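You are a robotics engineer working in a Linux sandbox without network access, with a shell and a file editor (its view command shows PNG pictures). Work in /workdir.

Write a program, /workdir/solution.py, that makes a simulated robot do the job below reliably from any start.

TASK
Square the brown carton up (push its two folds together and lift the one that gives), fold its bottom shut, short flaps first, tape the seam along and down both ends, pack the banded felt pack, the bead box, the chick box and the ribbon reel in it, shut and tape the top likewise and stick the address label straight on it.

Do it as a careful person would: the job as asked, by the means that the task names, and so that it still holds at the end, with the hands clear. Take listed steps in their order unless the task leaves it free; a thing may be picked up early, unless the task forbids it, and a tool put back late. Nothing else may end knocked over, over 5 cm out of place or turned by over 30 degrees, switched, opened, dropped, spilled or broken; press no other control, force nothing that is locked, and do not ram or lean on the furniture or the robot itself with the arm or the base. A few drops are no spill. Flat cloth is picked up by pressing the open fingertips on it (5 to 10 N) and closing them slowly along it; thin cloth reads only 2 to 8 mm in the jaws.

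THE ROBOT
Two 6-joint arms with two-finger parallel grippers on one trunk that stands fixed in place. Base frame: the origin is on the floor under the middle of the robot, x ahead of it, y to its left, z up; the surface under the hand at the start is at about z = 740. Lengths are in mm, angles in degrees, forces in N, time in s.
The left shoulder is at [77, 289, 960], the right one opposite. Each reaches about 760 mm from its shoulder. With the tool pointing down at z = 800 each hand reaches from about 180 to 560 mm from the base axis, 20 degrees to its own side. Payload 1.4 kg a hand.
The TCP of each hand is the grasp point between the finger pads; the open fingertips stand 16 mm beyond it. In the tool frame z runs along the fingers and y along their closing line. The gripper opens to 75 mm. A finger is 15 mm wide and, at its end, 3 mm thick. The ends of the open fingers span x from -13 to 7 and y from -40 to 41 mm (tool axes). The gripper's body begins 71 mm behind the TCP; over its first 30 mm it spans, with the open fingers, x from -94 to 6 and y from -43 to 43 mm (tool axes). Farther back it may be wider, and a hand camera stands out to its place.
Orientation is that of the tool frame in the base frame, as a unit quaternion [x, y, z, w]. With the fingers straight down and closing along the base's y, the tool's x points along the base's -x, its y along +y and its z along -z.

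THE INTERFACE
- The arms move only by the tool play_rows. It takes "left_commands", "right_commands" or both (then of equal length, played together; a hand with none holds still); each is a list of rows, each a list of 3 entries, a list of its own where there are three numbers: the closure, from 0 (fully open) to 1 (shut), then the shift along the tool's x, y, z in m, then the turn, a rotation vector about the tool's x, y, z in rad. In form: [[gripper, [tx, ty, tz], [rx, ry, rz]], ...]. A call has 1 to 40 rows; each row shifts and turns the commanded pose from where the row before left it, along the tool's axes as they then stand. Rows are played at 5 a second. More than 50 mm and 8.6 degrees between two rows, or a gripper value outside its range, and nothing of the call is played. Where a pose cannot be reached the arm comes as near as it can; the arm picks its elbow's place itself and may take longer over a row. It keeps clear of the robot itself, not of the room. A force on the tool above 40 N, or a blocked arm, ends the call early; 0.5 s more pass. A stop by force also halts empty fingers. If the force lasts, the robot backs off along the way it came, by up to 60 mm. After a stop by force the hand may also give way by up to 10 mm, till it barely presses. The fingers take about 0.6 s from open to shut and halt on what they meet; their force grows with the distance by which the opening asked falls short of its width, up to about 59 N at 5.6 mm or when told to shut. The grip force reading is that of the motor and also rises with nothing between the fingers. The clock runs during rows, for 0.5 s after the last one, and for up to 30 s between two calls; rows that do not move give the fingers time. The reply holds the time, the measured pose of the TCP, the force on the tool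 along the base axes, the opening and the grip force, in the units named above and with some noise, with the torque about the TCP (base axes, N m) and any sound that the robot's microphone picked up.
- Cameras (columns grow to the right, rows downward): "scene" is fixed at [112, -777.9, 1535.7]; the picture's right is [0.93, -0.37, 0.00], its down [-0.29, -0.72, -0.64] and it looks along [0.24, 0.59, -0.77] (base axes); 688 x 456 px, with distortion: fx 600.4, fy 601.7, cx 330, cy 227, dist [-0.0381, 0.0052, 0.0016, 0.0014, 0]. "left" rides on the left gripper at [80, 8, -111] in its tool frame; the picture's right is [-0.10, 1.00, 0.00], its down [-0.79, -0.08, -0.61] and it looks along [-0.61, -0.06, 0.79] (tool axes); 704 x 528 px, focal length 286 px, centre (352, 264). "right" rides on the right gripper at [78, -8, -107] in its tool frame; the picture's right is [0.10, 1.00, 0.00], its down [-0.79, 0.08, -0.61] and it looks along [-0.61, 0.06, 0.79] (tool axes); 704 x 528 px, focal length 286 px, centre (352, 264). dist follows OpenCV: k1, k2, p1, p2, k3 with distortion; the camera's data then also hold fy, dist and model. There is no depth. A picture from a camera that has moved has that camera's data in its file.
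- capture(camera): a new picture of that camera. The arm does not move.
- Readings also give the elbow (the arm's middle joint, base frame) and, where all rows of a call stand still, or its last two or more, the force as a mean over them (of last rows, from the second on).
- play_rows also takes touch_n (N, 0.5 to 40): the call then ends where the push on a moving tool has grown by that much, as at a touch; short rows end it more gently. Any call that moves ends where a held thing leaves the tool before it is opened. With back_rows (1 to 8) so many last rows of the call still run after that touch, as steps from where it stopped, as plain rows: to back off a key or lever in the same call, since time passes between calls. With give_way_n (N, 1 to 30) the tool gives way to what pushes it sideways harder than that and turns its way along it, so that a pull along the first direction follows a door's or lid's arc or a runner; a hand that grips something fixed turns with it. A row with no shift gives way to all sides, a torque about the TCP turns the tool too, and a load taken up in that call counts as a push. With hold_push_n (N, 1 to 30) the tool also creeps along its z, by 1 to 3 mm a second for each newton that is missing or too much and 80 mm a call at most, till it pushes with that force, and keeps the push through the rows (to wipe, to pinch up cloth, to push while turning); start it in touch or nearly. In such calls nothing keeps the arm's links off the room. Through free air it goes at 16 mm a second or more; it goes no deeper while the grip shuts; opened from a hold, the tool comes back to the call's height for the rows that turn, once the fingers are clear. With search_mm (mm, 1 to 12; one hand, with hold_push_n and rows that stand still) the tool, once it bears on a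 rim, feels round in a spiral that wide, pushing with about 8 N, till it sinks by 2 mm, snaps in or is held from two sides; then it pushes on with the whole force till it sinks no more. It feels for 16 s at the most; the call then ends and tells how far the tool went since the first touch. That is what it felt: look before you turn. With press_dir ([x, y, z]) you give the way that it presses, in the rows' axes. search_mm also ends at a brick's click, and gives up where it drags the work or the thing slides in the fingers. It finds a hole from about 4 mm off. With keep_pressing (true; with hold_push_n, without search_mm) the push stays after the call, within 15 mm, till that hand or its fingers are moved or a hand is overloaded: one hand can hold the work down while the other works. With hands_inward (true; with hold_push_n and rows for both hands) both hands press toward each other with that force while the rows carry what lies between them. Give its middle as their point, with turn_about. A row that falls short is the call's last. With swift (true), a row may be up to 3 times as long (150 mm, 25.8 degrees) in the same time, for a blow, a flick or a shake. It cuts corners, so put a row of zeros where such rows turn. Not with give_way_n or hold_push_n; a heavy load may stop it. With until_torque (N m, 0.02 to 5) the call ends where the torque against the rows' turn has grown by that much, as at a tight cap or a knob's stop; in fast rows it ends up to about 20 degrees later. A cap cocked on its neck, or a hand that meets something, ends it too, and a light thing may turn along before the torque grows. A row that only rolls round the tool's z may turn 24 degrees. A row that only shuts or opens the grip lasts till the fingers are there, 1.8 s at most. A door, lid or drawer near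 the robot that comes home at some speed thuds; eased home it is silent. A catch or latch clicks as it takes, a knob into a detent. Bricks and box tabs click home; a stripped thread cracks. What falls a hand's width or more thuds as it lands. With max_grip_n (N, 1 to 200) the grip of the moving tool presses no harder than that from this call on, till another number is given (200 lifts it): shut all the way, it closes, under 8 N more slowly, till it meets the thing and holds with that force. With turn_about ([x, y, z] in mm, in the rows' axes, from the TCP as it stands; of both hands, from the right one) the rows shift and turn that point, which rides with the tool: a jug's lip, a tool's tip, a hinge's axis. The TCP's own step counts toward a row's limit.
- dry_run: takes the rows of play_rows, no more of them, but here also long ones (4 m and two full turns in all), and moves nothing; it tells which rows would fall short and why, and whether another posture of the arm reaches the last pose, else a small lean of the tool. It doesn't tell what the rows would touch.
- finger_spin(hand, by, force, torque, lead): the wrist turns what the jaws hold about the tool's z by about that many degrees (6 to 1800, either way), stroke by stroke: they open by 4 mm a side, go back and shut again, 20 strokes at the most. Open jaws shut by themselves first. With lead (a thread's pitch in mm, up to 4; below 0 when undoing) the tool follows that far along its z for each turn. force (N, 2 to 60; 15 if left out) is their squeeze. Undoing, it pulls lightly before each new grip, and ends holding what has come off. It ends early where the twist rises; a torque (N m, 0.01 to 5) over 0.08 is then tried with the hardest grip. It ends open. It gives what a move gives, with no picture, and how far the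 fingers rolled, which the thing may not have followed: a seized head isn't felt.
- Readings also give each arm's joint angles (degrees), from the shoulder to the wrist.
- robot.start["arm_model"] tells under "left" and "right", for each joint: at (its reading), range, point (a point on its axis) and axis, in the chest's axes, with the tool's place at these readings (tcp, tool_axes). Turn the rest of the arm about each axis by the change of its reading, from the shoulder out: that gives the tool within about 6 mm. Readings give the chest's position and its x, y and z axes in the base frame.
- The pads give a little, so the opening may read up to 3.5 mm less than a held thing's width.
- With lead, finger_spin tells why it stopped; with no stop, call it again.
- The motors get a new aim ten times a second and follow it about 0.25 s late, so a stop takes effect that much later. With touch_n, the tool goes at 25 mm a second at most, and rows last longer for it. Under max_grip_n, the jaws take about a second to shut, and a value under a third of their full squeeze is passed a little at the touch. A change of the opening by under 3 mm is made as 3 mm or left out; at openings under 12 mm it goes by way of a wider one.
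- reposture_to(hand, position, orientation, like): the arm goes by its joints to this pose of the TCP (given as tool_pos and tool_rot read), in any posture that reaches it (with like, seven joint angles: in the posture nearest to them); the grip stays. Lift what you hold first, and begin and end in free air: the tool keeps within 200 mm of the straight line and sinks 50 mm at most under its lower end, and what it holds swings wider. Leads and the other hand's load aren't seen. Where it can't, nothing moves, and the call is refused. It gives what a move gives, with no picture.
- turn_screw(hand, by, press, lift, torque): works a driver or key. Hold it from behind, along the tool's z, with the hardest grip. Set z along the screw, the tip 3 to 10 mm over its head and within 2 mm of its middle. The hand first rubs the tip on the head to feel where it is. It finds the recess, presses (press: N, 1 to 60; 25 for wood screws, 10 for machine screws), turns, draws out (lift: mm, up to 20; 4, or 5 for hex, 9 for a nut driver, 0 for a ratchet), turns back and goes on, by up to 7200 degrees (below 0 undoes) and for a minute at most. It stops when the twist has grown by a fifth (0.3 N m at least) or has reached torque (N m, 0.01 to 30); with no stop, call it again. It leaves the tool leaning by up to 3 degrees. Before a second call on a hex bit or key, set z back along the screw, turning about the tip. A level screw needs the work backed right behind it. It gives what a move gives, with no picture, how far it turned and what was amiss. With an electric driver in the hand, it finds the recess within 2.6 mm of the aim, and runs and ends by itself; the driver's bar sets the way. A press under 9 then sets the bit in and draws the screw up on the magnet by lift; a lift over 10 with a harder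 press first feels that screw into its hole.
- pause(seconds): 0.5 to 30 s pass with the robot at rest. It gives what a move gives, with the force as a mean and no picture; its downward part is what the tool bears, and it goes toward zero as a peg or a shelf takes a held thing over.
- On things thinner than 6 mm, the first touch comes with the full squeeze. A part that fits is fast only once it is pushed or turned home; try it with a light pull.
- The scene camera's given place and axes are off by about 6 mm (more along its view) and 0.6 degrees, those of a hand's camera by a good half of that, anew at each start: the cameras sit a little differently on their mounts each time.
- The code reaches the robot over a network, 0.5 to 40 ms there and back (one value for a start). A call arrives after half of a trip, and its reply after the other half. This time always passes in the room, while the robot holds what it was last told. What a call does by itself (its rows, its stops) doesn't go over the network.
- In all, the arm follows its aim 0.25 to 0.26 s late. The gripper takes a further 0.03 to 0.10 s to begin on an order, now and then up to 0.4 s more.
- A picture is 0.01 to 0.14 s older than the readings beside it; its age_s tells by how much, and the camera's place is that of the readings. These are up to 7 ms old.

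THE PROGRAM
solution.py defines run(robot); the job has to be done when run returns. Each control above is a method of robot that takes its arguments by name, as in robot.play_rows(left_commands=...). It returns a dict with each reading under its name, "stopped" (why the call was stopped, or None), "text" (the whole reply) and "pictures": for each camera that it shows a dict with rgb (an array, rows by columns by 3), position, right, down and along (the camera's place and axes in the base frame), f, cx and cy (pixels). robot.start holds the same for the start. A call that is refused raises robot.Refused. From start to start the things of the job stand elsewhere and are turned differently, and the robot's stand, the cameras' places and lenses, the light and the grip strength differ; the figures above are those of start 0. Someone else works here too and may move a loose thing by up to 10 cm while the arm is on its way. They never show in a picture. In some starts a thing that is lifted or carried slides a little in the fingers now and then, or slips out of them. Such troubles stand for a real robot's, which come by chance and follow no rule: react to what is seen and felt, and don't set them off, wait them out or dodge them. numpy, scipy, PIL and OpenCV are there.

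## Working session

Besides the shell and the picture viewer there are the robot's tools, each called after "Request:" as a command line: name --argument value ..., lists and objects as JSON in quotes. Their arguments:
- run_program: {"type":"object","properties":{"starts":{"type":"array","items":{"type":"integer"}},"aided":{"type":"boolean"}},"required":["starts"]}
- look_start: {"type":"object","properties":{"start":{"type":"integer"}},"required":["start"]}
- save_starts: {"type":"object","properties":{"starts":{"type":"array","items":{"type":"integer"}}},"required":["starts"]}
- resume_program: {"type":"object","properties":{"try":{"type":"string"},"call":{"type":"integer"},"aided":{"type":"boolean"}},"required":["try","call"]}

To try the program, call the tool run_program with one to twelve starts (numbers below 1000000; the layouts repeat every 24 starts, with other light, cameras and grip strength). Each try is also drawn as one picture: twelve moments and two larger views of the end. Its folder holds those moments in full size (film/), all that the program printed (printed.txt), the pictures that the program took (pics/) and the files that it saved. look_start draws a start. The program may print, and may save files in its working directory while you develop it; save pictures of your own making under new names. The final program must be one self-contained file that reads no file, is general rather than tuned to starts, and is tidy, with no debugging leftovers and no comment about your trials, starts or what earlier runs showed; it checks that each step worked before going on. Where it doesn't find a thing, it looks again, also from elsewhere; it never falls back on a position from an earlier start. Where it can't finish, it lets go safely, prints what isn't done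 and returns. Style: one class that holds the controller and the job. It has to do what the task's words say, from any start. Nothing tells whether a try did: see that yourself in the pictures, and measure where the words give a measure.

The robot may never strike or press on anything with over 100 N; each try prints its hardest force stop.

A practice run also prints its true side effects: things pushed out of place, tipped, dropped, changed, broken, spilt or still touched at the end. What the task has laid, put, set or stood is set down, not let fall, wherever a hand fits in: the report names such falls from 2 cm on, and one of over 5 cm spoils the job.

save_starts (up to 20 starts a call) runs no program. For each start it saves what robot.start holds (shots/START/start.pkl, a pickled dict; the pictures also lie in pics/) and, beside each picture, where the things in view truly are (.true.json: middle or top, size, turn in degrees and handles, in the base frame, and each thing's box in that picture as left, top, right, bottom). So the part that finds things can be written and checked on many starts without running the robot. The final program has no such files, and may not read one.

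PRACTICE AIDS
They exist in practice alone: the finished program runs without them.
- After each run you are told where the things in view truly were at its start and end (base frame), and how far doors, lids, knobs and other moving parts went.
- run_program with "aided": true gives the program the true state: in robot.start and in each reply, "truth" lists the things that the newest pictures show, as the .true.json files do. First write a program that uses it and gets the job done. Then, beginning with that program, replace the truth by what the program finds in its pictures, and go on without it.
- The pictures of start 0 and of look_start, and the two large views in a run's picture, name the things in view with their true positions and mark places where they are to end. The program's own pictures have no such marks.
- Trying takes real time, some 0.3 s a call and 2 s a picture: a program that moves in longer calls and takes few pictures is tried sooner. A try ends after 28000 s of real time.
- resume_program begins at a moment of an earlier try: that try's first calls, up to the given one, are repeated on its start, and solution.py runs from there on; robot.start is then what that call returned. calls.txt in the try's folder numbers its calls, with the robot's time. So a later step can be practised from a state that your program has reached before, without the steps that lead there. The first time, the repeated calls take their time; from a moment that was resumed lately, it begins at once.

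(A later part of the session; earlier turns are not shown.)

View /workdir/v/a.png

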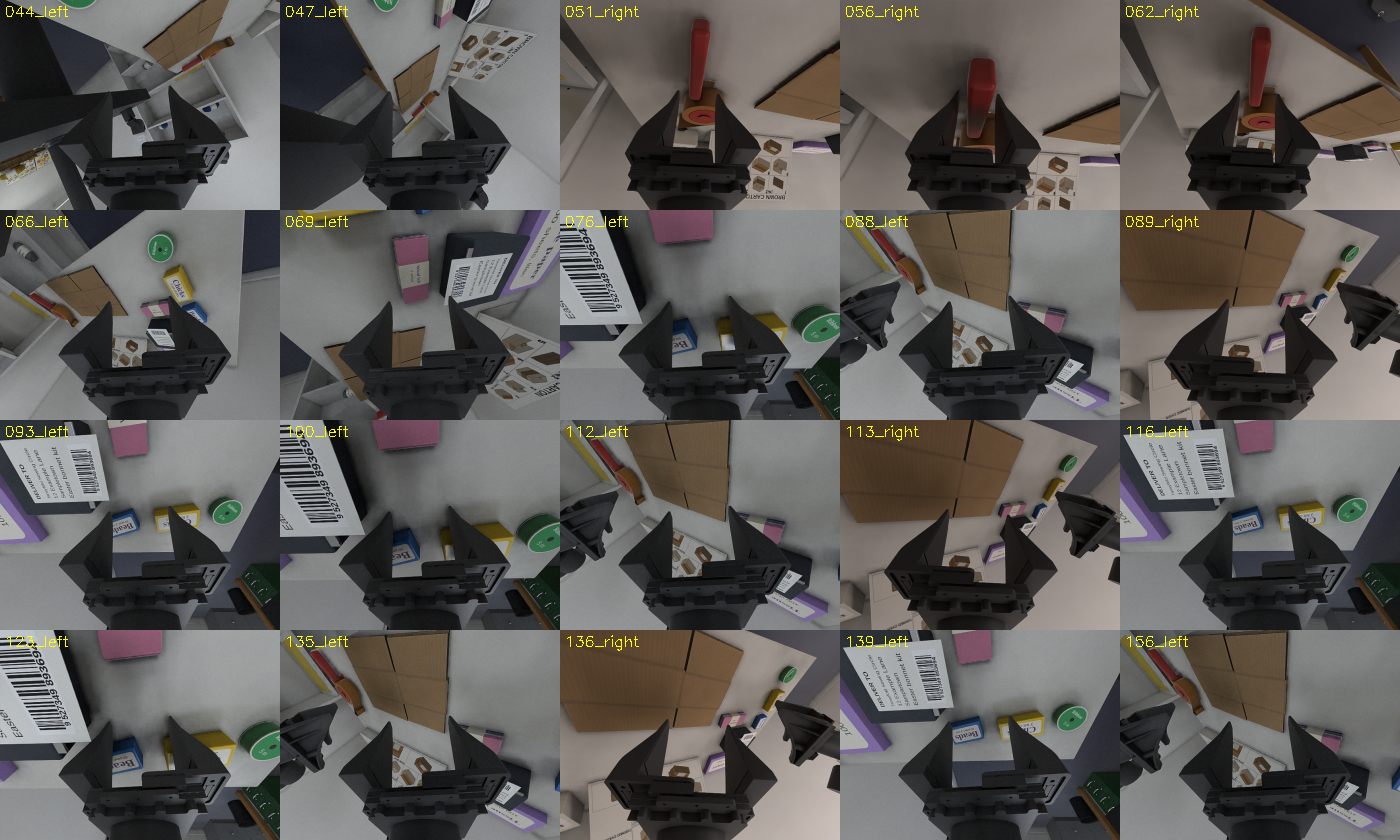

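View /workdir/v/b.png

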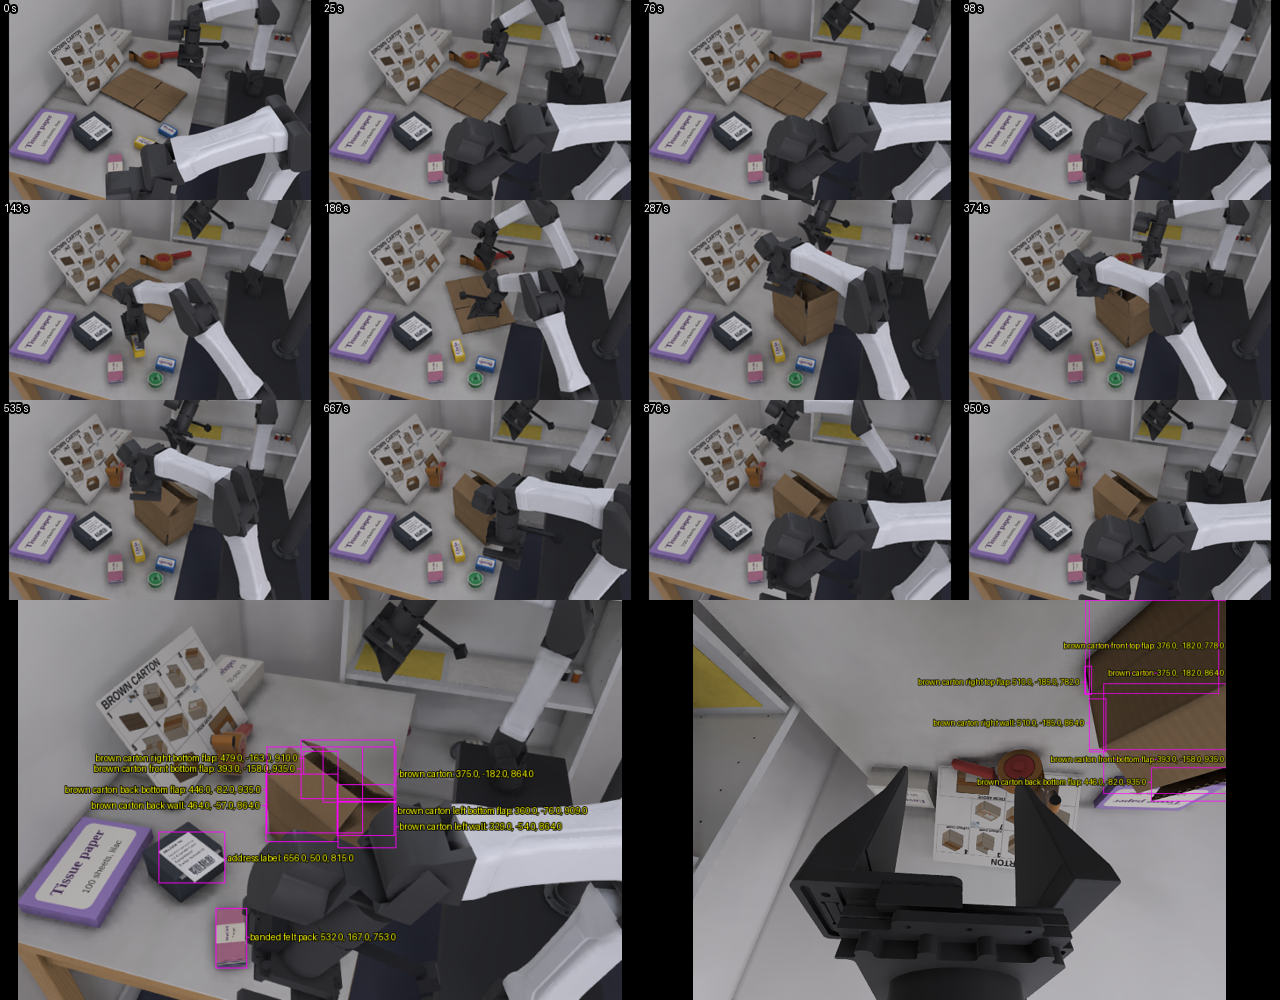

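View /workdir/v/c.png

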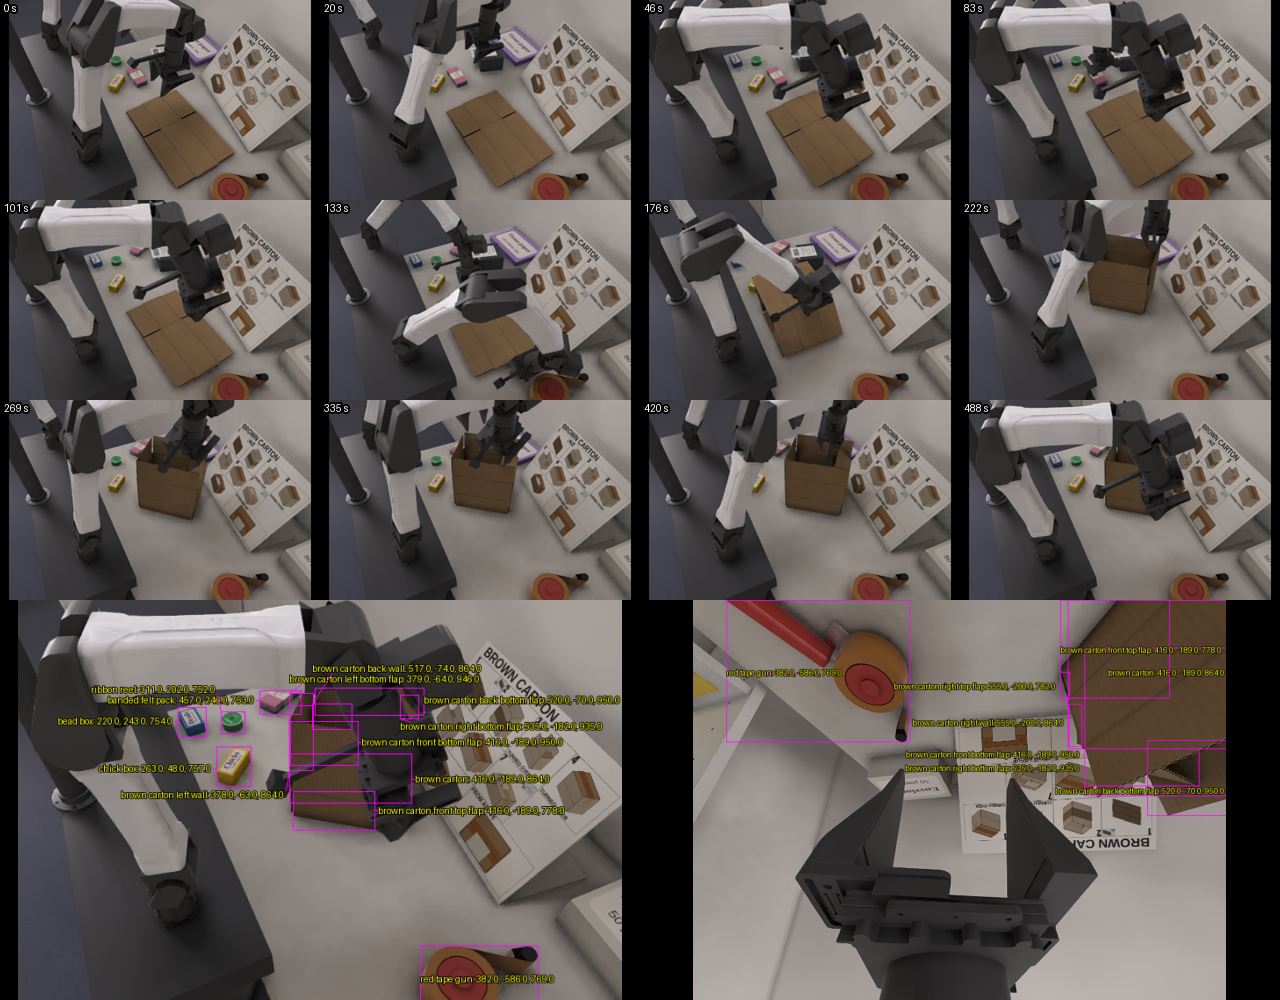

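```bash
cd /workdir; ls runs/141_start208/pics/*.png | wc -l; ls runs/141_start208/pics/ | grep png | sort -n | sed -n 48,80p | tr '\n' ' '; echo; ls runs/141_start210/pics/ | grep png | sort -n | sed -n 22,80p | tr '\n' ' '; python3 /tmp/mont.py 141 210 30 54 6; cp v/o.png v/a.png; python3 /tmp/mont.py 141 208 59 71 4; cat src/25_gun.py; sed -n 1,129p src/20_carton.py | grep -n "def hook_knot" -A22
```

```text
185
178_right.png 180_left.png 181_right.png 195_left.png 196_right.png 199_left.png 200_right.png 212_left.png 213_right.png 215_right.png 216_left.png 236_left.png 237_right.png 240_right.png 244_right.png 246_right.png 249_right.png 251_left.png 266_right.png 268_left.png 269_right.png 272_right.png 274_right.png 276_right.png 279_right.png 281_right.png 283_right.png 285_right.png 287_right.png 289_right.png 292_right.png 295_left.png 297_left.png 
049_left.png 051_left.png 058_left.png 071_left.png 074_left.png 075_right.png 080_left.png 081_right.png 085_left.png 087_left.png 088_right.png 110_left.png 111_right.png 115_left.png 117_left.png 126_left.png 127_right.png 130_left.png 131_right.png 144_left.png 145_right.png 148_left.png 149_right.png 156_left.png 157_right.png 161_right.png 169_left.png 170_right.png 173_left.png 174_right.png 187_left.png 188_right.png 191_right.png 200_left.png 201_right.png 203_left.png 204_right.png 217_left.png 218_right.png 222_right.png 230_left.png 231_right.png 234_left.png 235_right.png 249_left.png 250_right.png 253_right.png 261_left.png 262_right.png 265_left.png 266_right.png 278_left.png 279_right.png 287_left.png 288_right.png 

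# The tape gun, in axes that start at its roller: x to its nose, y to the side of its roll, z up as it lies.
ROLLER, GUN_HEIGHT, GUN_WEIGHT = 12.0, 29.0, 3.3
ON_WALL, ON_TOP = OUTSIDE[0] + ROLLER, HALF_HEIGHT + CARD / 2 + ROLLER
ROLL, GUN_MASS, GUN_GIVE = vec(-102, 58, 0), vec(-120, 60, -10), vec(1.1, 0, 0.3)
GUN_BALLS = np.array([(0, 0, z, ROLLER) for z in (-14, 0, 14)]
                     + [(ROLL[0] + 39 * cos(a), ROLL[1] + 39 * sin(a), z, 14) for a in range(0, 360, 30) for z in (-12, 12)]
                     + [(x, 32, 0, 16) for x in (-175, -210, -245, -280)]
                     + [(x, y, -26, 3) for x, y in ((-25, 0), (-55, 3), (-90, 5), (-125, 12), (-160, 15), (-25, 25), (-160, 70))])
TAPING_GRIP = vec(-178, 32, -7), frame(vec(sin(15), 0, -cos(15)), X)


def gun_blocks(gun):
    origin, axes = gun
    return {**{f"gun roll {number}": block for number, block in enumerate(disc(origin + axes @ ROLL, 53, GUN_HEIGHT))},
            "gun nose": (origin + axes @ vec(-72, 22, 0), axes, vec(86, 36, GUN_HEIGHT)),
            "gun handle": (origin + axes @ vec(-228, 32, 0), axes, vec(68, 10, 16))}


def lying_gun(place):
    return vec(*place[:2], TABLE + GUN_HEIGHT), turn(Z, place[2])


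def rolling(tilt):
    """The axes of the gun as it rolls along x; at no tilt its nose points down."""
    nose, side = vec(sin(tilt), 0, -cos(tilt)), vec(-cos(tilt), 0, -sin(tilt))
    return np.column_stack([nose, side, np.cross(nose, side)])


def hold_knot(box, height, force, blocks):
    """A knot at which the open fingertips press both long flaps down."""
    centre, axes = box
    tilt, side, swivel = combinations(range(-50, 51, 10), (1, -1), (-20, 0, 20))
    tool = turn(Z, swivel) @ frame(times(sin(tilt), axes[:, 0]) - times(cos(tilt), Z), times(side, axes[:, 0]))
    return dict(place=centre + times(HALF_HEIGHT + CARD / 2 + height + 7.5 * np.abs(tool[:, 2, 0]), Z), axes=tool,
                force=-force * Z, blocks=blocks, dislike=(tilt / 40) ** 2 + (swivel / 20) ** 2)
84:def hook_knot(box, name, deg, radius, force, blocks, opening, along=0.0, rise=0.0):
85-    """A knot at which the jaws straddle a flap's edge and the outer finger's pad pushes the flap."""
86-    point, normal = on_flap(box, name, deg, radius, along)
87-    out = crease(box, name)[1]
88-    tilt, lean, swivel, side = combinations(range(-40, 51, 8), range(-60, 61, 10), (-20, -10, 0, 10, 20), (1, -1))
89-    across = np.cross(Z, out)
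90-    fingers = times(cos(lean), -times(cos(tilt), Z) - times(sin(tilt), out)) + times(sin(lean), across)
91-    axes = frame(fingers, times(side, across)) @ turn(Z, swivel)
92-    inward = axes[:, :, 1] * -np.sign(axes[:, :, 1] @ out)[:, None]
93-    local = apply(np.swapaxes(axes, 1, 2), normal)
94-    place = point + rise * Z + inward * opening / 2 + times(7.5 * np.abs(local[:, 0]), normal)
95-    slant = tilt + max(deg, 0)
96-    dislike = (swivel / 20) ** 2 + (lean / 60) ** 2 + (np.maximum(slant - 100, 0) / 25) ** 2
97-    return dict(place=place, axes=axes, force=-force * normal, blocks=blocks,
98-                dislike=np.where((slant >= 0) & (slant < 145), dislike, np.inf))
99-
100-
101-def fold_knot(box, name, deg, radius, force, rub, blocks):
102-    """A knot at which the shut fingertips push a flap from above, and by a share of that toward its crease."""
103-    axes = ATTITUDES[ATTITUDES[:, 2, 2] < -cos(55)]
104-    knot = press_knot(*on_flap(box, name, deg, radius), force, blocks, axes)
105-    inward = sin(deg) * crease(box, name)[1] - cos(deg) * Z
106-    return {**knot, "force": knot["force"] + rub * force * cos(deg) * inward, "dislike": 5 * (1 + axes[:, 2, 2])}
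```

View /workdir/v/a.png

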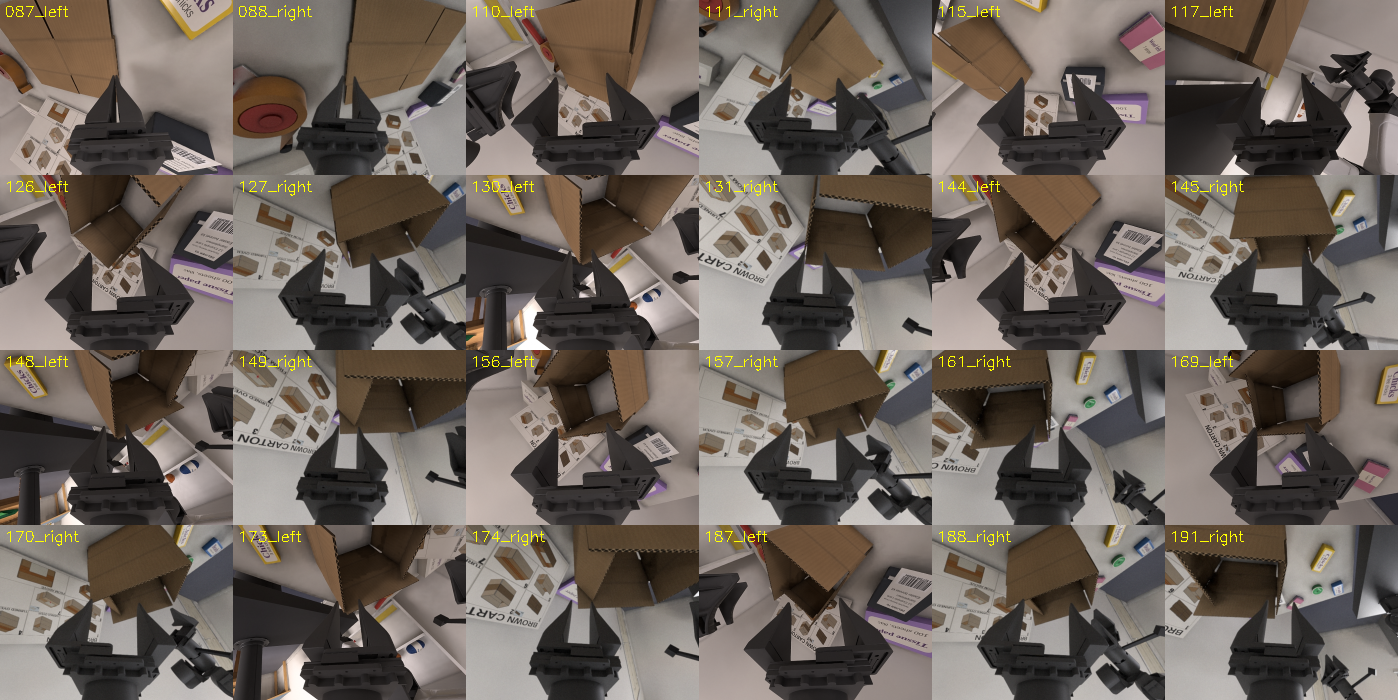

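View /workdir/v/o.png

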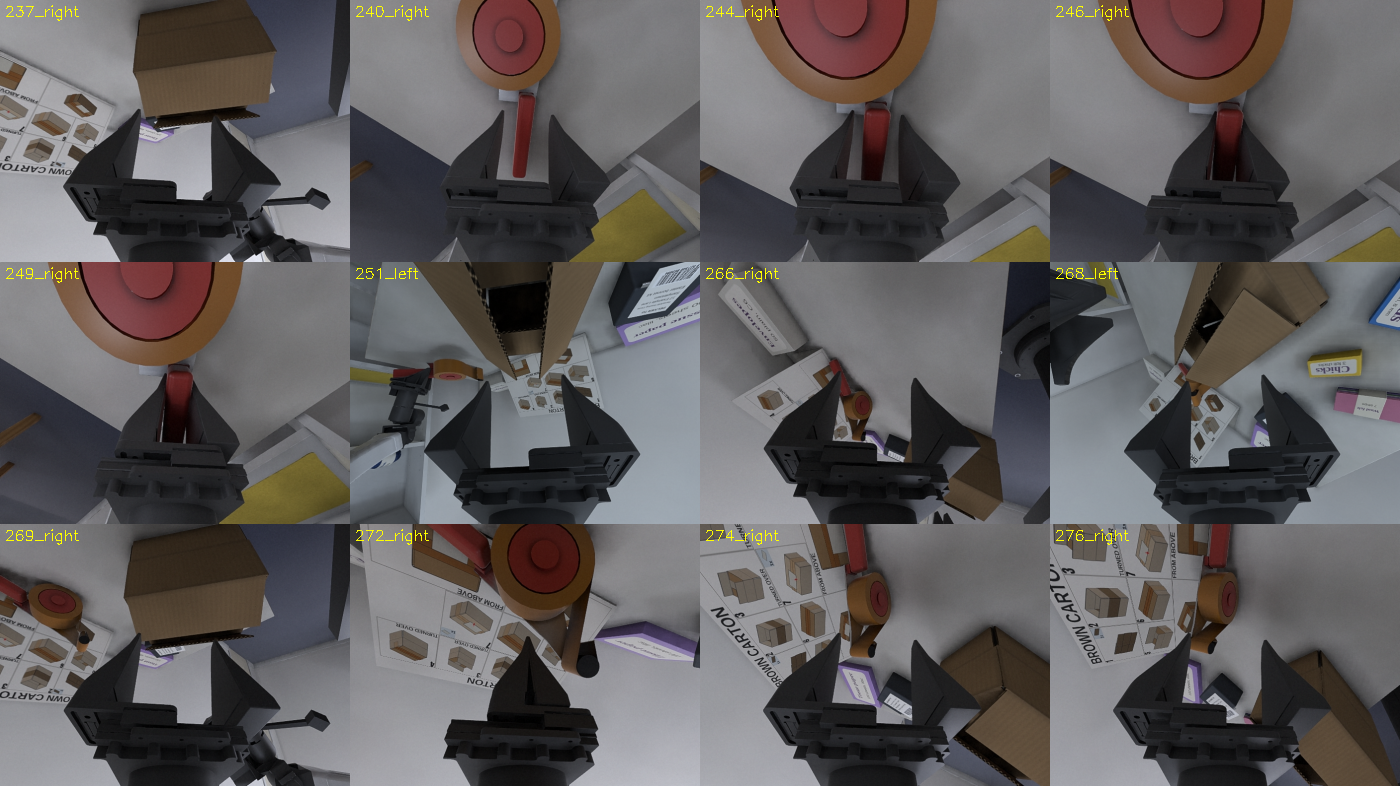

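```bash
cd /workdir; cat > solution.py <<'E'
import sys; sys.path.insert(0,'/workdir')
from x3 import *
@guarded
def run(robot):
    g=Dev(robot,None,at=1) if robot else Blind(210); k=int(os.getcwd().split('start')[1]) if robot else 210
    old=g.call
    def call(name,**kw):
        if g.reading['t']>{206:200,210:340}.get(k,590): raise RuntimeError('time')
        return old(name,**kw)
    g.call=call
    go(g,0,4)
    if k==210:
        loud(g); f=g.follow
        def follow(W,ks,*a,**kw):
            f(W,ks,*a,**kw); g.snap('left'); c,B=upright(*g.true_box())
            g.say(list(ks),*[h+f0(B.T@(g.pose(h,None,TIP)[0]-c))+f0(B.T@(g.pose(h,W[h]['q'][list(ks)[-1]],TIP)[0]-c))+f0(B.T@g.push(h,TIP)) for h in W],f0(c),g.flaps())
        g.follow=follow
    go(g,4,8)
E
./fk.sh | tail -3
```

```text
FAIL TypeError('cannot unpack non-iterable NoneType object') [('achieve', 2403), ('look_round', 2359), ('survey', 194)]
```

Request:
run_program --starts '[206,208,210,212,213,214,215,226,228,234]' --aided true

```text
start 206: the program ran to its end; ended at 210 s after 114 calls; force stops 0; side effects: post carton right is still touched; post carton back is still touched; picture: runs/142_start206/film.png
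truly, at the start (base frame, mm): brown carton middle [448.0, -254.0, 742.0], turned -96.0 degrees; banded felt pack middle [545.0, 8.0, 753.0], turned -87.0 degrees; brown carton inside top [406.0, -250.0, 818.0], turned -96.0 degrees; bead box middle [583.0, 121.0, 754.0], turned 19.0 degrees; chick box middle [466.0, 107.0, 757.0], turned 8.0 degrees; ribbon reel middle [367.0, 96.0, 752.0], turned 146.0 degrees; address label middle [638.0, 5.0, 815.0], turned -90.0 degrees; brown carton left bottom flap middle [369.0, -211.0, 748.0], turned to 0.0 degrees (shut 90.0, open 0.0); brown carton front bottom flap middle [362.0, -245.0, 742.0], turned to 0.0 degrees (shut 90.0, open 0.0); brown carton left wall middle [451.0, -219.0, 748.0], turned to 2.0 degrees (shut 90.0, open 0.0); brown carton back bottom flap middle [347.0, -394.0, 751.0], turned to 0.0 degrees (shut 90.0, open 0.0); brown carton left top flap middle [533.0, -227.0, 748.0], turned to 0.0 degrees (shut 90.0, open 0.0); brown carton front top flap middle [533.0, -262.0, 742.0], turned to 0.0 degrees (shut 90.0, open 0.0); brown carton back wall middle [433.0, -403.0, 751.0], turned to 178.0 degrees (shut 90.0, open 0.0); brown carton back top flap middle [519.0, -411.0, 751.0], turned to 0.0 degrees (shut 90.0, open 0.0); label feeder middle [664.0, 5.0, 777.0], turned -90.0 degrees
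truly, at the end (base frame, mm): brown carton middle [411.0, -257.0, 742.0], turned -89.0 degrees; banded felt pack middle [587.0, 12.0, 753.0], turned -90.0 degrees; brown carton inside top [369.0, -258.0, 818.0], turned -89.0 degrees; bead box middle [583.0, 121.0, 754.0], turned 19.0 degrees; chick box middle [466.0, 107.0, 757.0], turned 8.0 degrees; ribbon reel middle [367.0, 96.0, 752.0], turned 146.0 degrees; address label middle [638.0, 5.0, 815.0], turned -90.0 degrees; brown carton right wall middle [413.0, -315.0, 798.0], turned to 135.0 degrees (shut 90.0, open 0.0); brown carton right top flap middle [495.0, -313.0, 798.0], turned to -0.1 degrees (shut 90.0, open 0.0); brown carton right bottom flap middle [330.0, -317.0, 798.0], turned to 0.0 degrees (shut 90.0, open 0.0); brown carton back wall middle [409.0, -151.0, 851.0], turned to 45.0 degrees (shut 90.0, open 0.0); brown carton front top flap middle [498.0, -255.0, 742.0], turned to 0.1 degrees (shut 90.0, open 0.0); brown carton back top flap middle [495.0, -149.0, 851.0], turned to 0.5 degrees (shut 90.0, open 0.0); brown carton front bottom flap middle [325.0, -259.0, 742.0], turned to 0.5 degrees (shut 90.0, open 0.0); brown carton back bottom flap middle [323.0, -153.0, 851.0], turned to 0.0 degrees (shut 90.0, open 0.0); brown carton left wall middle [408.0, -92.0, 795.0], turned to 135.0 degrees (shut 90.0, open 0.0)
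truly, parts that move: brown carton left bottom flap turns from 90 (shut) to 0 (open) degrees: 0 at the start, 0 to 0.4 on the way, 0.3 at the end; brown carton front bottom flap turns from 90 (shut) to 0 (open) degrees: 0 at the start, 0 to 0.5 on the way, 0.5 at the end; brown carton left wall turns from 90 (shut) to 0 (open) degrees: 2 at the start, 2 to 135 on the way, 135 at the end; brown carton back bottom flap turns from 90 (shut) to 0 (open) degrees: 0 at the start, 0 to 0 on the way, 0 at the end; brown carton left top flap turns from 90 (shut) to 0 (open) degrees: 0 at the start, 0 to 0 on the way, 0 at the end; brown carton front top flap turns from 90 (shut) to 0 (open) degrees: 0 at the start, 0 to 0.1 on the way, 0.1 at the end; brown carton back wall turns from 90 (shut) to 0 (open) degrees: 178 at the start, 45 to 178 on the way, 45 at the end; brown carton back top flap turns from 90 (shut) to 0 (open) degrees: 0 at the start, 0 to 0.5 on the way, 0.5 at the end

start 208: the program ran to its end; ended at 591 s after 311 calls; force stops 0; side effects: post gun is still touched; picture: runs/142_start208/film.png
truly, at the start (base frame, mm): brown carton middle [491.0, -267.0, 742.0], turned -20.0 degrees; banded felt pack middle [532.0, 167.0, 753.0], turned -68.0 degrees; brown carton inside top [477.0, -307.0, 818.0], turned -20.0 degrees; bead box middle [384.0, -63.0, 754.0], turned 158.0 degrees; chick box middle [454.0, 33.0, 757.0], turned -11.0 degrees; ribbon reel middle [377.0, 174.0, 752.0], turned 122.0 degrees; address label middle [656.0, 50.0, 815.0], turned -117.0 degrees; brown carton left bottom flap middle [430.0, -333.0, 748.0], turned to 0.0 degrees (shut 90.0, open 0.0); brown carton left wall middle [458.0, -256.0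, 748.0], turned to 2.0 degrees (shut 90.0, open 0.0); brown carton front bottom flap middle [462.0, -349.0, 742.0], turned to 0.0 degrees (shut 90.0, open 0.0); brown carton left top flap middle [485.0, -178.0, 748.0], turned to 0.0 degrees (shut 90.0, open 0.0); brown carton front top flap middle [520.0, -186.0, 742.0], turned to 0.0 degrees (shut 90.0, open 0.0); brown carton back bottom flap middle [603.0, -399.0, 751.0], turned to 0.0 degrees (shut 90.0, open 0.0); brown carton back wall middle [632.0, -318.0, 751.0], turned to 178.0 degrees (shut 90.0, open 0.0); brown carton back top flap middle [661.0, -236.0, 751.0], turned to 0.0 degrees (shut 90.0, open 0.0); brown carton right top flap middle [693.0, -252.0, 744.0], turned to -0.0 degrees (shut 90.0, open 0.0)
truly, at the end (base frame, mm): brown carton middle [384.0, -189.0, 864.0], turned -35.0 degrees; banded felt pack middle [532.0, 167.0, 753.0], turned -68.0 degrees; brown carton inside top [427.0, -126.0, 906.0], turned -35.0 degrees; address label middle [656.0, 50.0, 815.0], turned -117.0 degrees; red tape gun middle [442.0, -135.0, 1075.0], turned -31.0 degrees; brown carton back bottom flap middle [448.0, -93.0, 912.0], turned to 90.2 degrees (shut 90.0, open 0.0); brown carton front bottom flap middle [405.0, -158.0, 912.0], turned to 90.4 degrees (shut 90.0, open 0.0); brown carton left bottom flap middle [366.0, -83.0, 908.0], turned to 90.3 degrees (shut 90.0, open 0.0); brown carton back wall middle [469.0, -61.0, 864.0], turned to 89.2 degrees (shut 90.0, open 0.0); brown carton left wall middle [335.0, -61.0, 864.0], turned to 90.8 degrees (shut 90.0, open 0.0); brown carton back top flap middle [469.0, -61.0, 778.0], turned to -0.2 degrees (shut 90.0, open 0.0); label feeder middle [680.0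, 38.0, 777.0], turned -117.0 degrees
truly, parts that move: brown carton left bottom flap turns from 90 (shut) to 0 (open) degrees: 0 at the start, 0 to 143.6 on the way, 90.3 at the end; brown carton left wall turns from 90 (shut) to 0 (open) degrees: 2 at the start, 2 to 135 on the way, 90.8 at the end; brown carton front bottom flap turns from 90 (shut) to 0 (open) degrees: 0 at the start, -2.7 to 90.4 on the way, 90.4 at the end; brown carton left top flap turns from 90 (shut) to 0 (open) degrees: 0 at the start, 0 to 0.4 on the way, 0.2 at the end; brown carton front top flap turns from 90 (shut) to 0 (open) degrees: 0 at the start, -1.1 to 1.9 on the way, 1.6 at the end; brown carton back bottom flap turns from 90 (shut) to 0 (open) degrees: 0 at the start, -15.5 to 90.4 on the way, 90.2 at the end; brown carton back wall turns from 90 (shut) to 0 (open) degrees: 178 at the start, 45 to 178 on the way, 89.2 at the end; brown carton back top flap turns from 90 (shut) to 0 (open) degrees: 0 at the start, -0.4 to 2.2 on the way, -0.2 at the end

start 210: the program ran to its end; ended at 342 s after 205 calls; force stops 0; side effects: post carton back bottom is still touched; post carton front bottom is still touched; post gun is still touched; picture: runs/142_start210/film.png
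truly, at the start (base frame, mm): brown carton middle [377.0, -207.0, 742.0], turned -84.0 degrees; banded felt pack middle [361.0, 54.0, 753.0], turned -86.0 degrees; brown carton inside top [335.0, -211.0, 818.0], turned -84.0 degrees; bead box middle [220.0, 243.0, 754.0], turned 93.0 degrees; chick box middle [263.0, 48.0, 757.0], turned 44.0 degrees; ribbon reel middle [311.0, 202.0, 752.0], turned 116.0 degrees; address label middle [516.0, 98.0, 815.0], turned -104.0 degrees; brown carton left bottom flap middle [291.0, -180.0, 748.0], turned to 0.0 degrees (shut 90.0, open 0.0); brown carton left wall middle [373.0, -172.0, 748.0], turned to 2.0 degrees (shut 90.0, open 0.0); brown carton front bottom flap middle [291.0, -216.0, 742.0], turned to 0.0 degrees (shut 90.0, open 0.0); brown carton left top flap middle [455.0, -164.0, 748.0], turned to 0.0 degrees (shut 90.0, open 0.0); brown carton front top flap middle [462.0, -199.0, 742.0], turned to 0.0 degrees (shut 90.0, open 0.0); brown carton back bottom flap middle [305.0, -365.0, 751.0], turned to 0.0 degrees (shut 90.0, open 0.0); brown carton back wall middle [391.0, -356.0, 751.0], turned to 178.0 degrees (shut 90.0, open 0.0); brown carton right bottom flap middle [313.0, -399.0, 744.0], turned to -0.0 degrees (shut 90.0, open 0.0); brown carton right wall middle [395.0, -391.0, 744.0], turned to 2.0 degrees (shut 90.0, open 0.0)
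truly, at the end (base frame, mm): brown carton middle [356.0, -160.0, 864.0], turned -42.0 degrees; banded felt pack middle [454.0, 245.0, 753.0], turned 30.0 degrees; brown carton inside top [407.0, -103.0, 906.0], turned -42.0 degrees; bead box middle [220.0, 243.0, 754.0], turned 93.0 degrees; chick box middle [263.0, 48.0, 757.0], turned 44.0 degrees; ribbon reel middle [311.0, 202.0, 752.0], turned 116.0 degrees; address label middle [516.0, 98.0, 815.0], turned -104.0 degrees; brown carton front bottom flap middle [381.0, -132.0, 919.0], turned to 79.5 degrees (shut 90.0, open 0.0); brown carton back bottom flap middle [436.0, -76.0, 919.0], turned to 79.0 degrees (shut 90.0, open 0.0); red tape gun middle [371.0, -581.0, 837.0], turned 24.0 degrees; brown carton left bottom flap middle [353.0, -55.0, 908.0], turned to 90.5 degrees (shut 90.0, open 0.0); brown carton right bottom flap middle [464.0, -153.0, 909.0], turned to 89.2 degrees (shut 90.0, open 0.0); brown carton back wall middle [461.0, -48.0, 864.0], turned to 91.1 degrees (shut 90.0, open 0.0); brown carton left wall middle [326.0, -29.0, 864.0], turned to 88.9 degrees (shut 90.0, open 0.0); brown carton right wall middle [491.0, -179.0, 864.0], turned to 88.9 degrees (shut 90.0, open 0.0); brown carton front top flap middle [357.0, -159.0, 778.0], turned to 1.4 degrees (shut 90.0, open 0.0)
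truly, parts that move: brown carton left bottom flap turns from 90 (shut) to 0 (open) degrees: 0 at the start, 0 to 149.2 on the way, 90.5 at the end; brown carton left wall turns from 90 (shut) to 0 (open) degrees: 2 at the start, 2 to 135 on the way, 88.9 at the end; brown carton front bottom flap turns from 90 (shut) to 0 (open) degrees: 0 at the start, -1.5 to 83.5 on the way, 79.5 at the end; brown carton left top flap turns from 90 (shut) to 0 (open) degrees: 0 at the start, 0 to 0 on the way, -0 at the end; brown carton front top flap turns from 90 (shut) to 0 (open) degrees: 0 at the start, 0 to 4.5 on the way, 1.4 at the end; brown carton back bottom flap turns from 90 (shut) to 0 (open) degrees: 0 at the start, -18.4 to 79 on the way, 79 at the end; brown carton back wall turns from 90 (shut) to 0 (open) degrees: 178 at the start, 45 to 178 on the way, 91.1 at the end; brown carton right bottom flap turns from 90 (shut) to 0 (open) degrees: -0 at the start, -0 to 145.3 on the way, 89.2 at the end

start 212: the program ran to its end; ended at 496 s after 258 calls; force stops 0; side effects: none; picture: runs/142_start212/film.png
truly, at the start (base frame, mm): brown carton middle [434.0, -277.0, 742.0], turned -91.0 degrees; banded felt pack middle [460.0, 125.0, 753.0], turned 93.0 degrees; brown carton inside top [392.0, -276.0, 818.0], turned -91.0 degrees; bead box middle [552.0, -117.0, 754.0], turned 131.0 degrees; chick box middle [316.0, 45.0, 757.0], turned -170.0 degrees; ribbon reel middle [279.0, 151.0, 752.0], turned -70.0 degrees; address label middle [588.0, 55.0, 815.0], turned -90.0 degrees; brown carton left bottom flap middle [352.0, -240.0, 748.0], turned to 0.0 degrees (shut 90.0, open 0.0); brown carton front bottom flap middle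 [348.0, -275.0, 742.0], turned to 0.0 degrees (shut 90.0, open 0.0); brown carton left wall middle [435.0, -241.0, 748.0], turned to 2.0 degrees (shut 90.0, open 0.0); brown carton back bottom flap middle [346.0, -425.0, 751.0], turned to 0.0 degrees (shut 90.0, open 0.0); brown carton back wall middle [432.0, -426.0, 751.0], turned to 178.0 degrees (shut 90.0, open 0.0); brown carton right bottom flap middle [349.0, -461.0, 744.0], turned to -0.0 degrees (shut 90.0, open 0.0); brown carton left top flap middle [517.0, -242.0, 748.0], turned to 0.0 degrees (shut 90.0, open 0.0); brown carton front top flap middle [520.0, -278.0, 742.0], turned to 0.0 degrees (shut 90.0, open 0.0); brown carton right wall middle [432.0, -462.0, 744.0], turned to 2.0 degrees (shut 90.0, open 0.0)
truly, at the end (base frame, mm): brown carton middle [373.0, -172.0, 864.0], turned -38.0 degrees; banded felt pack middle [460.0, 125.0, 753.0], turned 93.0 degrees; brown carton inside top [421.0, -112.0, 906.0], turned -38.0 degrees; bead box middle [305.0, -619.0, 754.0], turned -1.0 degrees; chick box middle [303.0, 43.0, 757.0], turned -150.0 degrees; ribbon reel middle [279.0, 151.0, 752.0], turned -70.0 degrees; address label middle [588.0, 55.0, 815.0], turned -90.0 degrees; brown carton back bottom flap middle [446.0, -83.0, 912.0], turned to 90.1 degrees (shut 90.0, open 0.0); brown carton left bottom flap middle [364.0, -67.0, 908.0], turned to 90.0 degrees (shut 90.0, open 0.0); brown carton front bottom flap middle [397.0, -142.0, 912.0], turned to 90.3 degrees (shut 90.0, open 0.0); brown carton right bottom flap middle [479.0, -158.0, 908.0], turned to 90.0 degrees (shut 90.0, open 0.0); brown carton back wall middle [470.0, -53.0, 864.0], turned to 90.8 degrees (shut 90.0, open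 0.0); brown carton left wall middle [334.0, -43.0, 864.0], turned to 89.2 degrees (shut 90.0, open 0.0); brown carton right wall middle [509.0, -182.0, 864.0], turned to 89.2 degrees (shut 90.0, open 0.0); brown carton back top flap middle [469.0, -54.0, 778.0], turned to 2.1 degrees (shut 90.0, open 0.0); brown carton left top flap middle [334.0, -43.0, 782.0], turned to -0.0 degrees (shut 90.0, open 0.0)
truly, parts that move: brown carton left bottom flap turns from 90 (shut) to 0 (open) degrees: 0 at the start, 0 to 146 on the way, 90 at the end; brown carton front bottom flap turns from 90 (shut) to 0 (open) degrees: 0 at the start, -1.8 to 90.3 on the way, 90.3 at the end; brown carton left wall turns from 90 (shut) to 0 (open) degrees: 2 at the start, 2 to 135 on the way, 89.2 at the end; brown carton back bottom flap turns from 90 (shut) to 0 (open) degrees: 0 at the start, -18.3 to 90.1 on the way, 90.1 at the end; brown carton back wall turns from 90 (shut) to 0 (open) degrees: 178 at the start, 45 to 178 on the way, 90.8 at the end; brown carton right bottom flap turns from 90 (shut) to 0 (open) degrees: -0 at the start, -0 to 148.2 on the way, 90 at the end; brown carton left top flap turns from 90 (shut) to 0 (open) degrees: 0 at the start, 0 to 0 on the way, -0 at the end; brown carton front top flap turns from 90 (shut) to 0 (open) degrees: 0 at the start, -0.1 to 2.4 on the way, 1 at the end

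start 213: the program ran to its end; ended at 469 s after 245 calls; force stops 0; side effects: none; picture: runs/142_start213/film.png
truly, at the start (base frame, mm): brown carton middle [395.0, -184.0, 742.0], turned -85.0 degrees; banded felt pack middle [284.0, 87.0, 753.0], turned -11.0 degrees; brown carton inside top [353.0, -188.0, 818.0], turned -85.0 degrees; bead box middle [418.0, 108.0, 754.0], turned -162.0 degrees; chick box middle [385.0, -16.0, 757.0], turned -13.0 degrees; ribbon reel middle [392.0, 219.0, 752.0], turned -72.0 degrees; address label middle [540.0, 106.0, 815.0], turned -83.0 degrees; brown carton back bottom flap middle [322.0, -341.0, 751.0], turned to 0.0 degrees (shut 90.0, open 0.0); brown carton front bottom flap middle [309.0, -192.0, 742.0], turned to 0.0 degrees (shut 90.0, open 0.0); brown carton back wall middle [408.0, -333.0, 751.0], turned to 178.0 degrees (shut 90.0, open 0.0); brown carton left bottom flap middle [310.0, -156.0, 748.0], turned to 0.0 degrees (shut 90.0, open 0.0); brown carton left wall middle [392.0, -149.0, 748.0], turned to 2.0 degrees (shut 90.0, open 0.0); brown carton right bottom flap middle [329.0, -376.0, 744.0], turned to -0.0 degrees (shut 90.0, open 0.0); brown carton right wall middle [411.0, -368.0, 744.0], turned to 2.0 degrees (shut 90.0, open 0.0); brown carton back top flap middle [494.0, -326.0, 751.0], turned to 0.0 degrees (shut 90.0, open 0.0); brown carton front top flap middle [481.0, -176.0, 742.0], turned to 0.0 degrees (shut 90.0, open 0.0)
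truly, at the end (base frame, mm): brown carton middle [383.0, -163.0, 864.0], turned -36.0 degrees; banded felt pack middle [284.0, 87.0, 753.0], turned -11.0 degrees; brown carton inside top [428.0, -101.0, 906.0], turned -36.0 degrees; bead box middle [418.0, 108.0, 754.0], turned -162.0 degrees; chick box middle [278.0, 223.0, 757.0], turned -90.0 degrees; ribbon reel middle [392.0, 219.0, 752.0], turned -72.0 degrees; address label middle [540.0, 106.0, 815.0], turned -83.0 degrees; brown carton left bottom flap middle [371.0, -60.0, 908.0], turned to 90.1 degrees (shut 90.0, open 0.0); brown carton back bottom flap middle [456.0, -73.0, 912.0], turned to 90.2 degrees (shut 90.0, open 0.0); brown carton front bottom flap middle [406.0, -132.0, 912.0], turned to 90.3 degrees (shut 90.0, open 0.0); brown carton back wall middle [479.0, -42.0, 864.0], turned to 92.5 degrees (shut 90.0, open 0.0); brown carton right bottom flap middle [492.0, -145.0, 908.0], turned to 90.0 degrees (shut 90.0, open 0.0); brown carton left wall middle [341.0, -36.0, 864.0], turned to 87.5 degrees (shut 90.0, open 0.0); brown carton right wall middle [521.0, -168.0, 864.0], turned to 87.5 degrees (shut 90.0, open 0.0); brown carton left top flap middle [341.0, -36.0, 782.0], turned to -0.0 degrees (shut 90.0, open 0.0); brown carton back top flap middle [478.0, -43.0, 778.0], turned to 1.3 degrees (shut 90.0, open 0.0)
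truly, parts that move: brown carton back bottom flap turns from 90 (shut) to 0 (open) degrees: 0 at the start, -18.4 to 90.3 on the way, 90.2 at the end; brown carton front bottom flap turns from 90 (shut) to 0 (open) degrees: 0 at the start, -1.8 to 90.3 on the way, 90.3 at the end; brown carton back wall turns from 90 (shut) to 0 (open) degrees: 178 at the start, 45 to 178 on the way, 92.5 at the end; brown carton left bottom flap turns from 90 (shut) to 0 (open) degrees: 0 at the start, 0 to 148.6 on the way, 90.1 at the end; brown carton left wall turns from 90 (shut) to 0 (open) degrees: 2 at the start, 2 to 135 on the way, 87.5 at the end; brown carton right bottom flap turns from 90 (shut) to 0 (open) degrees: -0 at the start, -0 to 146.6 on the way, 90 at the end; brown carton right wall turns from 90 (shut) to 0 (open) degrees: 2 at the start, 2 to 135 on the way, 87.5 at the end; brown carton back top flap turns from 90 (shut) to 0 (open) degrees: 0 at the start, 0 to 3 on the way, 1.3 at the end

start 214: the program ran to its end; ended at 530 s after 275 calls; force stops 0; side effects: none; picture: runs/142_start214/film.png
truly, at the start (base frame, mm): brown carton middle [445.0, -317.0, 742.0], turned -95.0 degrees; banded felt pack middle [603.0, -108.0, 753.0], turned -18.0 degrees; brown carton inside top [403.0, -313.0, 818.0], turned -95.0 degrees; bead box middle [342.0, -93.0, 754.0], turned 87.0 degrees; chick box middle [451.0, 205.0, 757.0], turned -143.0 degrees; ribbon reel middle [458.0, 15.0, 752.0], turned 172.0 degrees; address label middle [617.0, 71.0, 815.0], turned -91.0 degrees; brown carton front bottom flap middle [359.0, -310.0, 742.0], turned to 0.0 degrees (shut 90.0, open 0.0); brown carton back bottom flap middle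 [346.0, -459.0, 751.0], turned to 0.0 degrees (shut 90.0, open 0.0); brown carton left bottom flap middle [366.0, -275.0, 748.0], turned to 0.0 degrees (shut 90.0, open 0.0); brown carton back wall middle [432.0, -466.0, 751.0], turned to 178.0 degrees (shut 90.0, open 0.0); brown carton left wall middle [448.0, -282.0, 748.0], turned to 2.0 degrees (shut 90.0, open 0.0); brown carton front top flap middle [531.0, -324.0, 742.0], turned to 0.0 degrees (shut 90.0, open 0.0); brown carton left top flap middle [530.0, -289.0, 748.0], turned to 0.0 degrees (shut 90.0, open 0.0); brown carton back top flap middle [518.0, -474.0, 751.0], turned to 0.0 degrees (shut 90.0, open 0.0); red tape gun middle [480.0, -654.0, 769.0], turned -2.0 degrees
truly, at the end (base frame, mm): brown carton middle [387.0, -160.0, 864.0], turned -39.0 degrees; banded felt pack middle [344.0, 134.0, 753.0], turned 120.0 degrees; brown carton inside top [436.0, -100.0, 906.0], turned -39.0 degrees; bead box middle [486.0, 112.0, 754.0], turned 180.0 degrees; chick box middle [451.0, 205.0, 757.0], turned -143.0 degrees; ribbon reel middle [588.0, 213.0, 752.0], turned 60.0 degrees; address label middle [617.0, 71.0, 815.0], turned -91.0 degrees; brown carton back bottom flap middle [462.0, -71.0, 912.0], turned to 90.2 degrees (shut 90.0, open 0.0); brown carton left bottom flap middle [379.0, -54.0, 908.0], turned to 90.0 degrees (shut 90.0, open 0.0); brown carton front bottom flap middle [412.0, -130.0, 912.0], turned to 90.3 degrees (shut 90.0, open 0.0); brown carton right bottom flap middle [494.0, -147.0, 908.0], turned to 90.0 degrees (shut 90.0, open 0.0); brown carton back wall middle [486.0, -42.0, 864.0], turned to 90.6 degrees (shut 90.0, open 0.0); brown carton left wall middle [350.0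, -30.0, 864.0], turned to 89.4 degrees (shut 90.0, open 0.0); brown carton right wall middle [523.0, -172.0, 864.0], turned to 89.4 degrees (shut 90.0, open 0.0); brown carton back top flap middle [485.0, -42.0, 778.0], turned to 1.4 degrees (shut 90.0, open 0.0); brown carton left top flap middle [350.0, -30.0, 782.0], turned to -0.0 degrees (shut 90.0, open 0.0)
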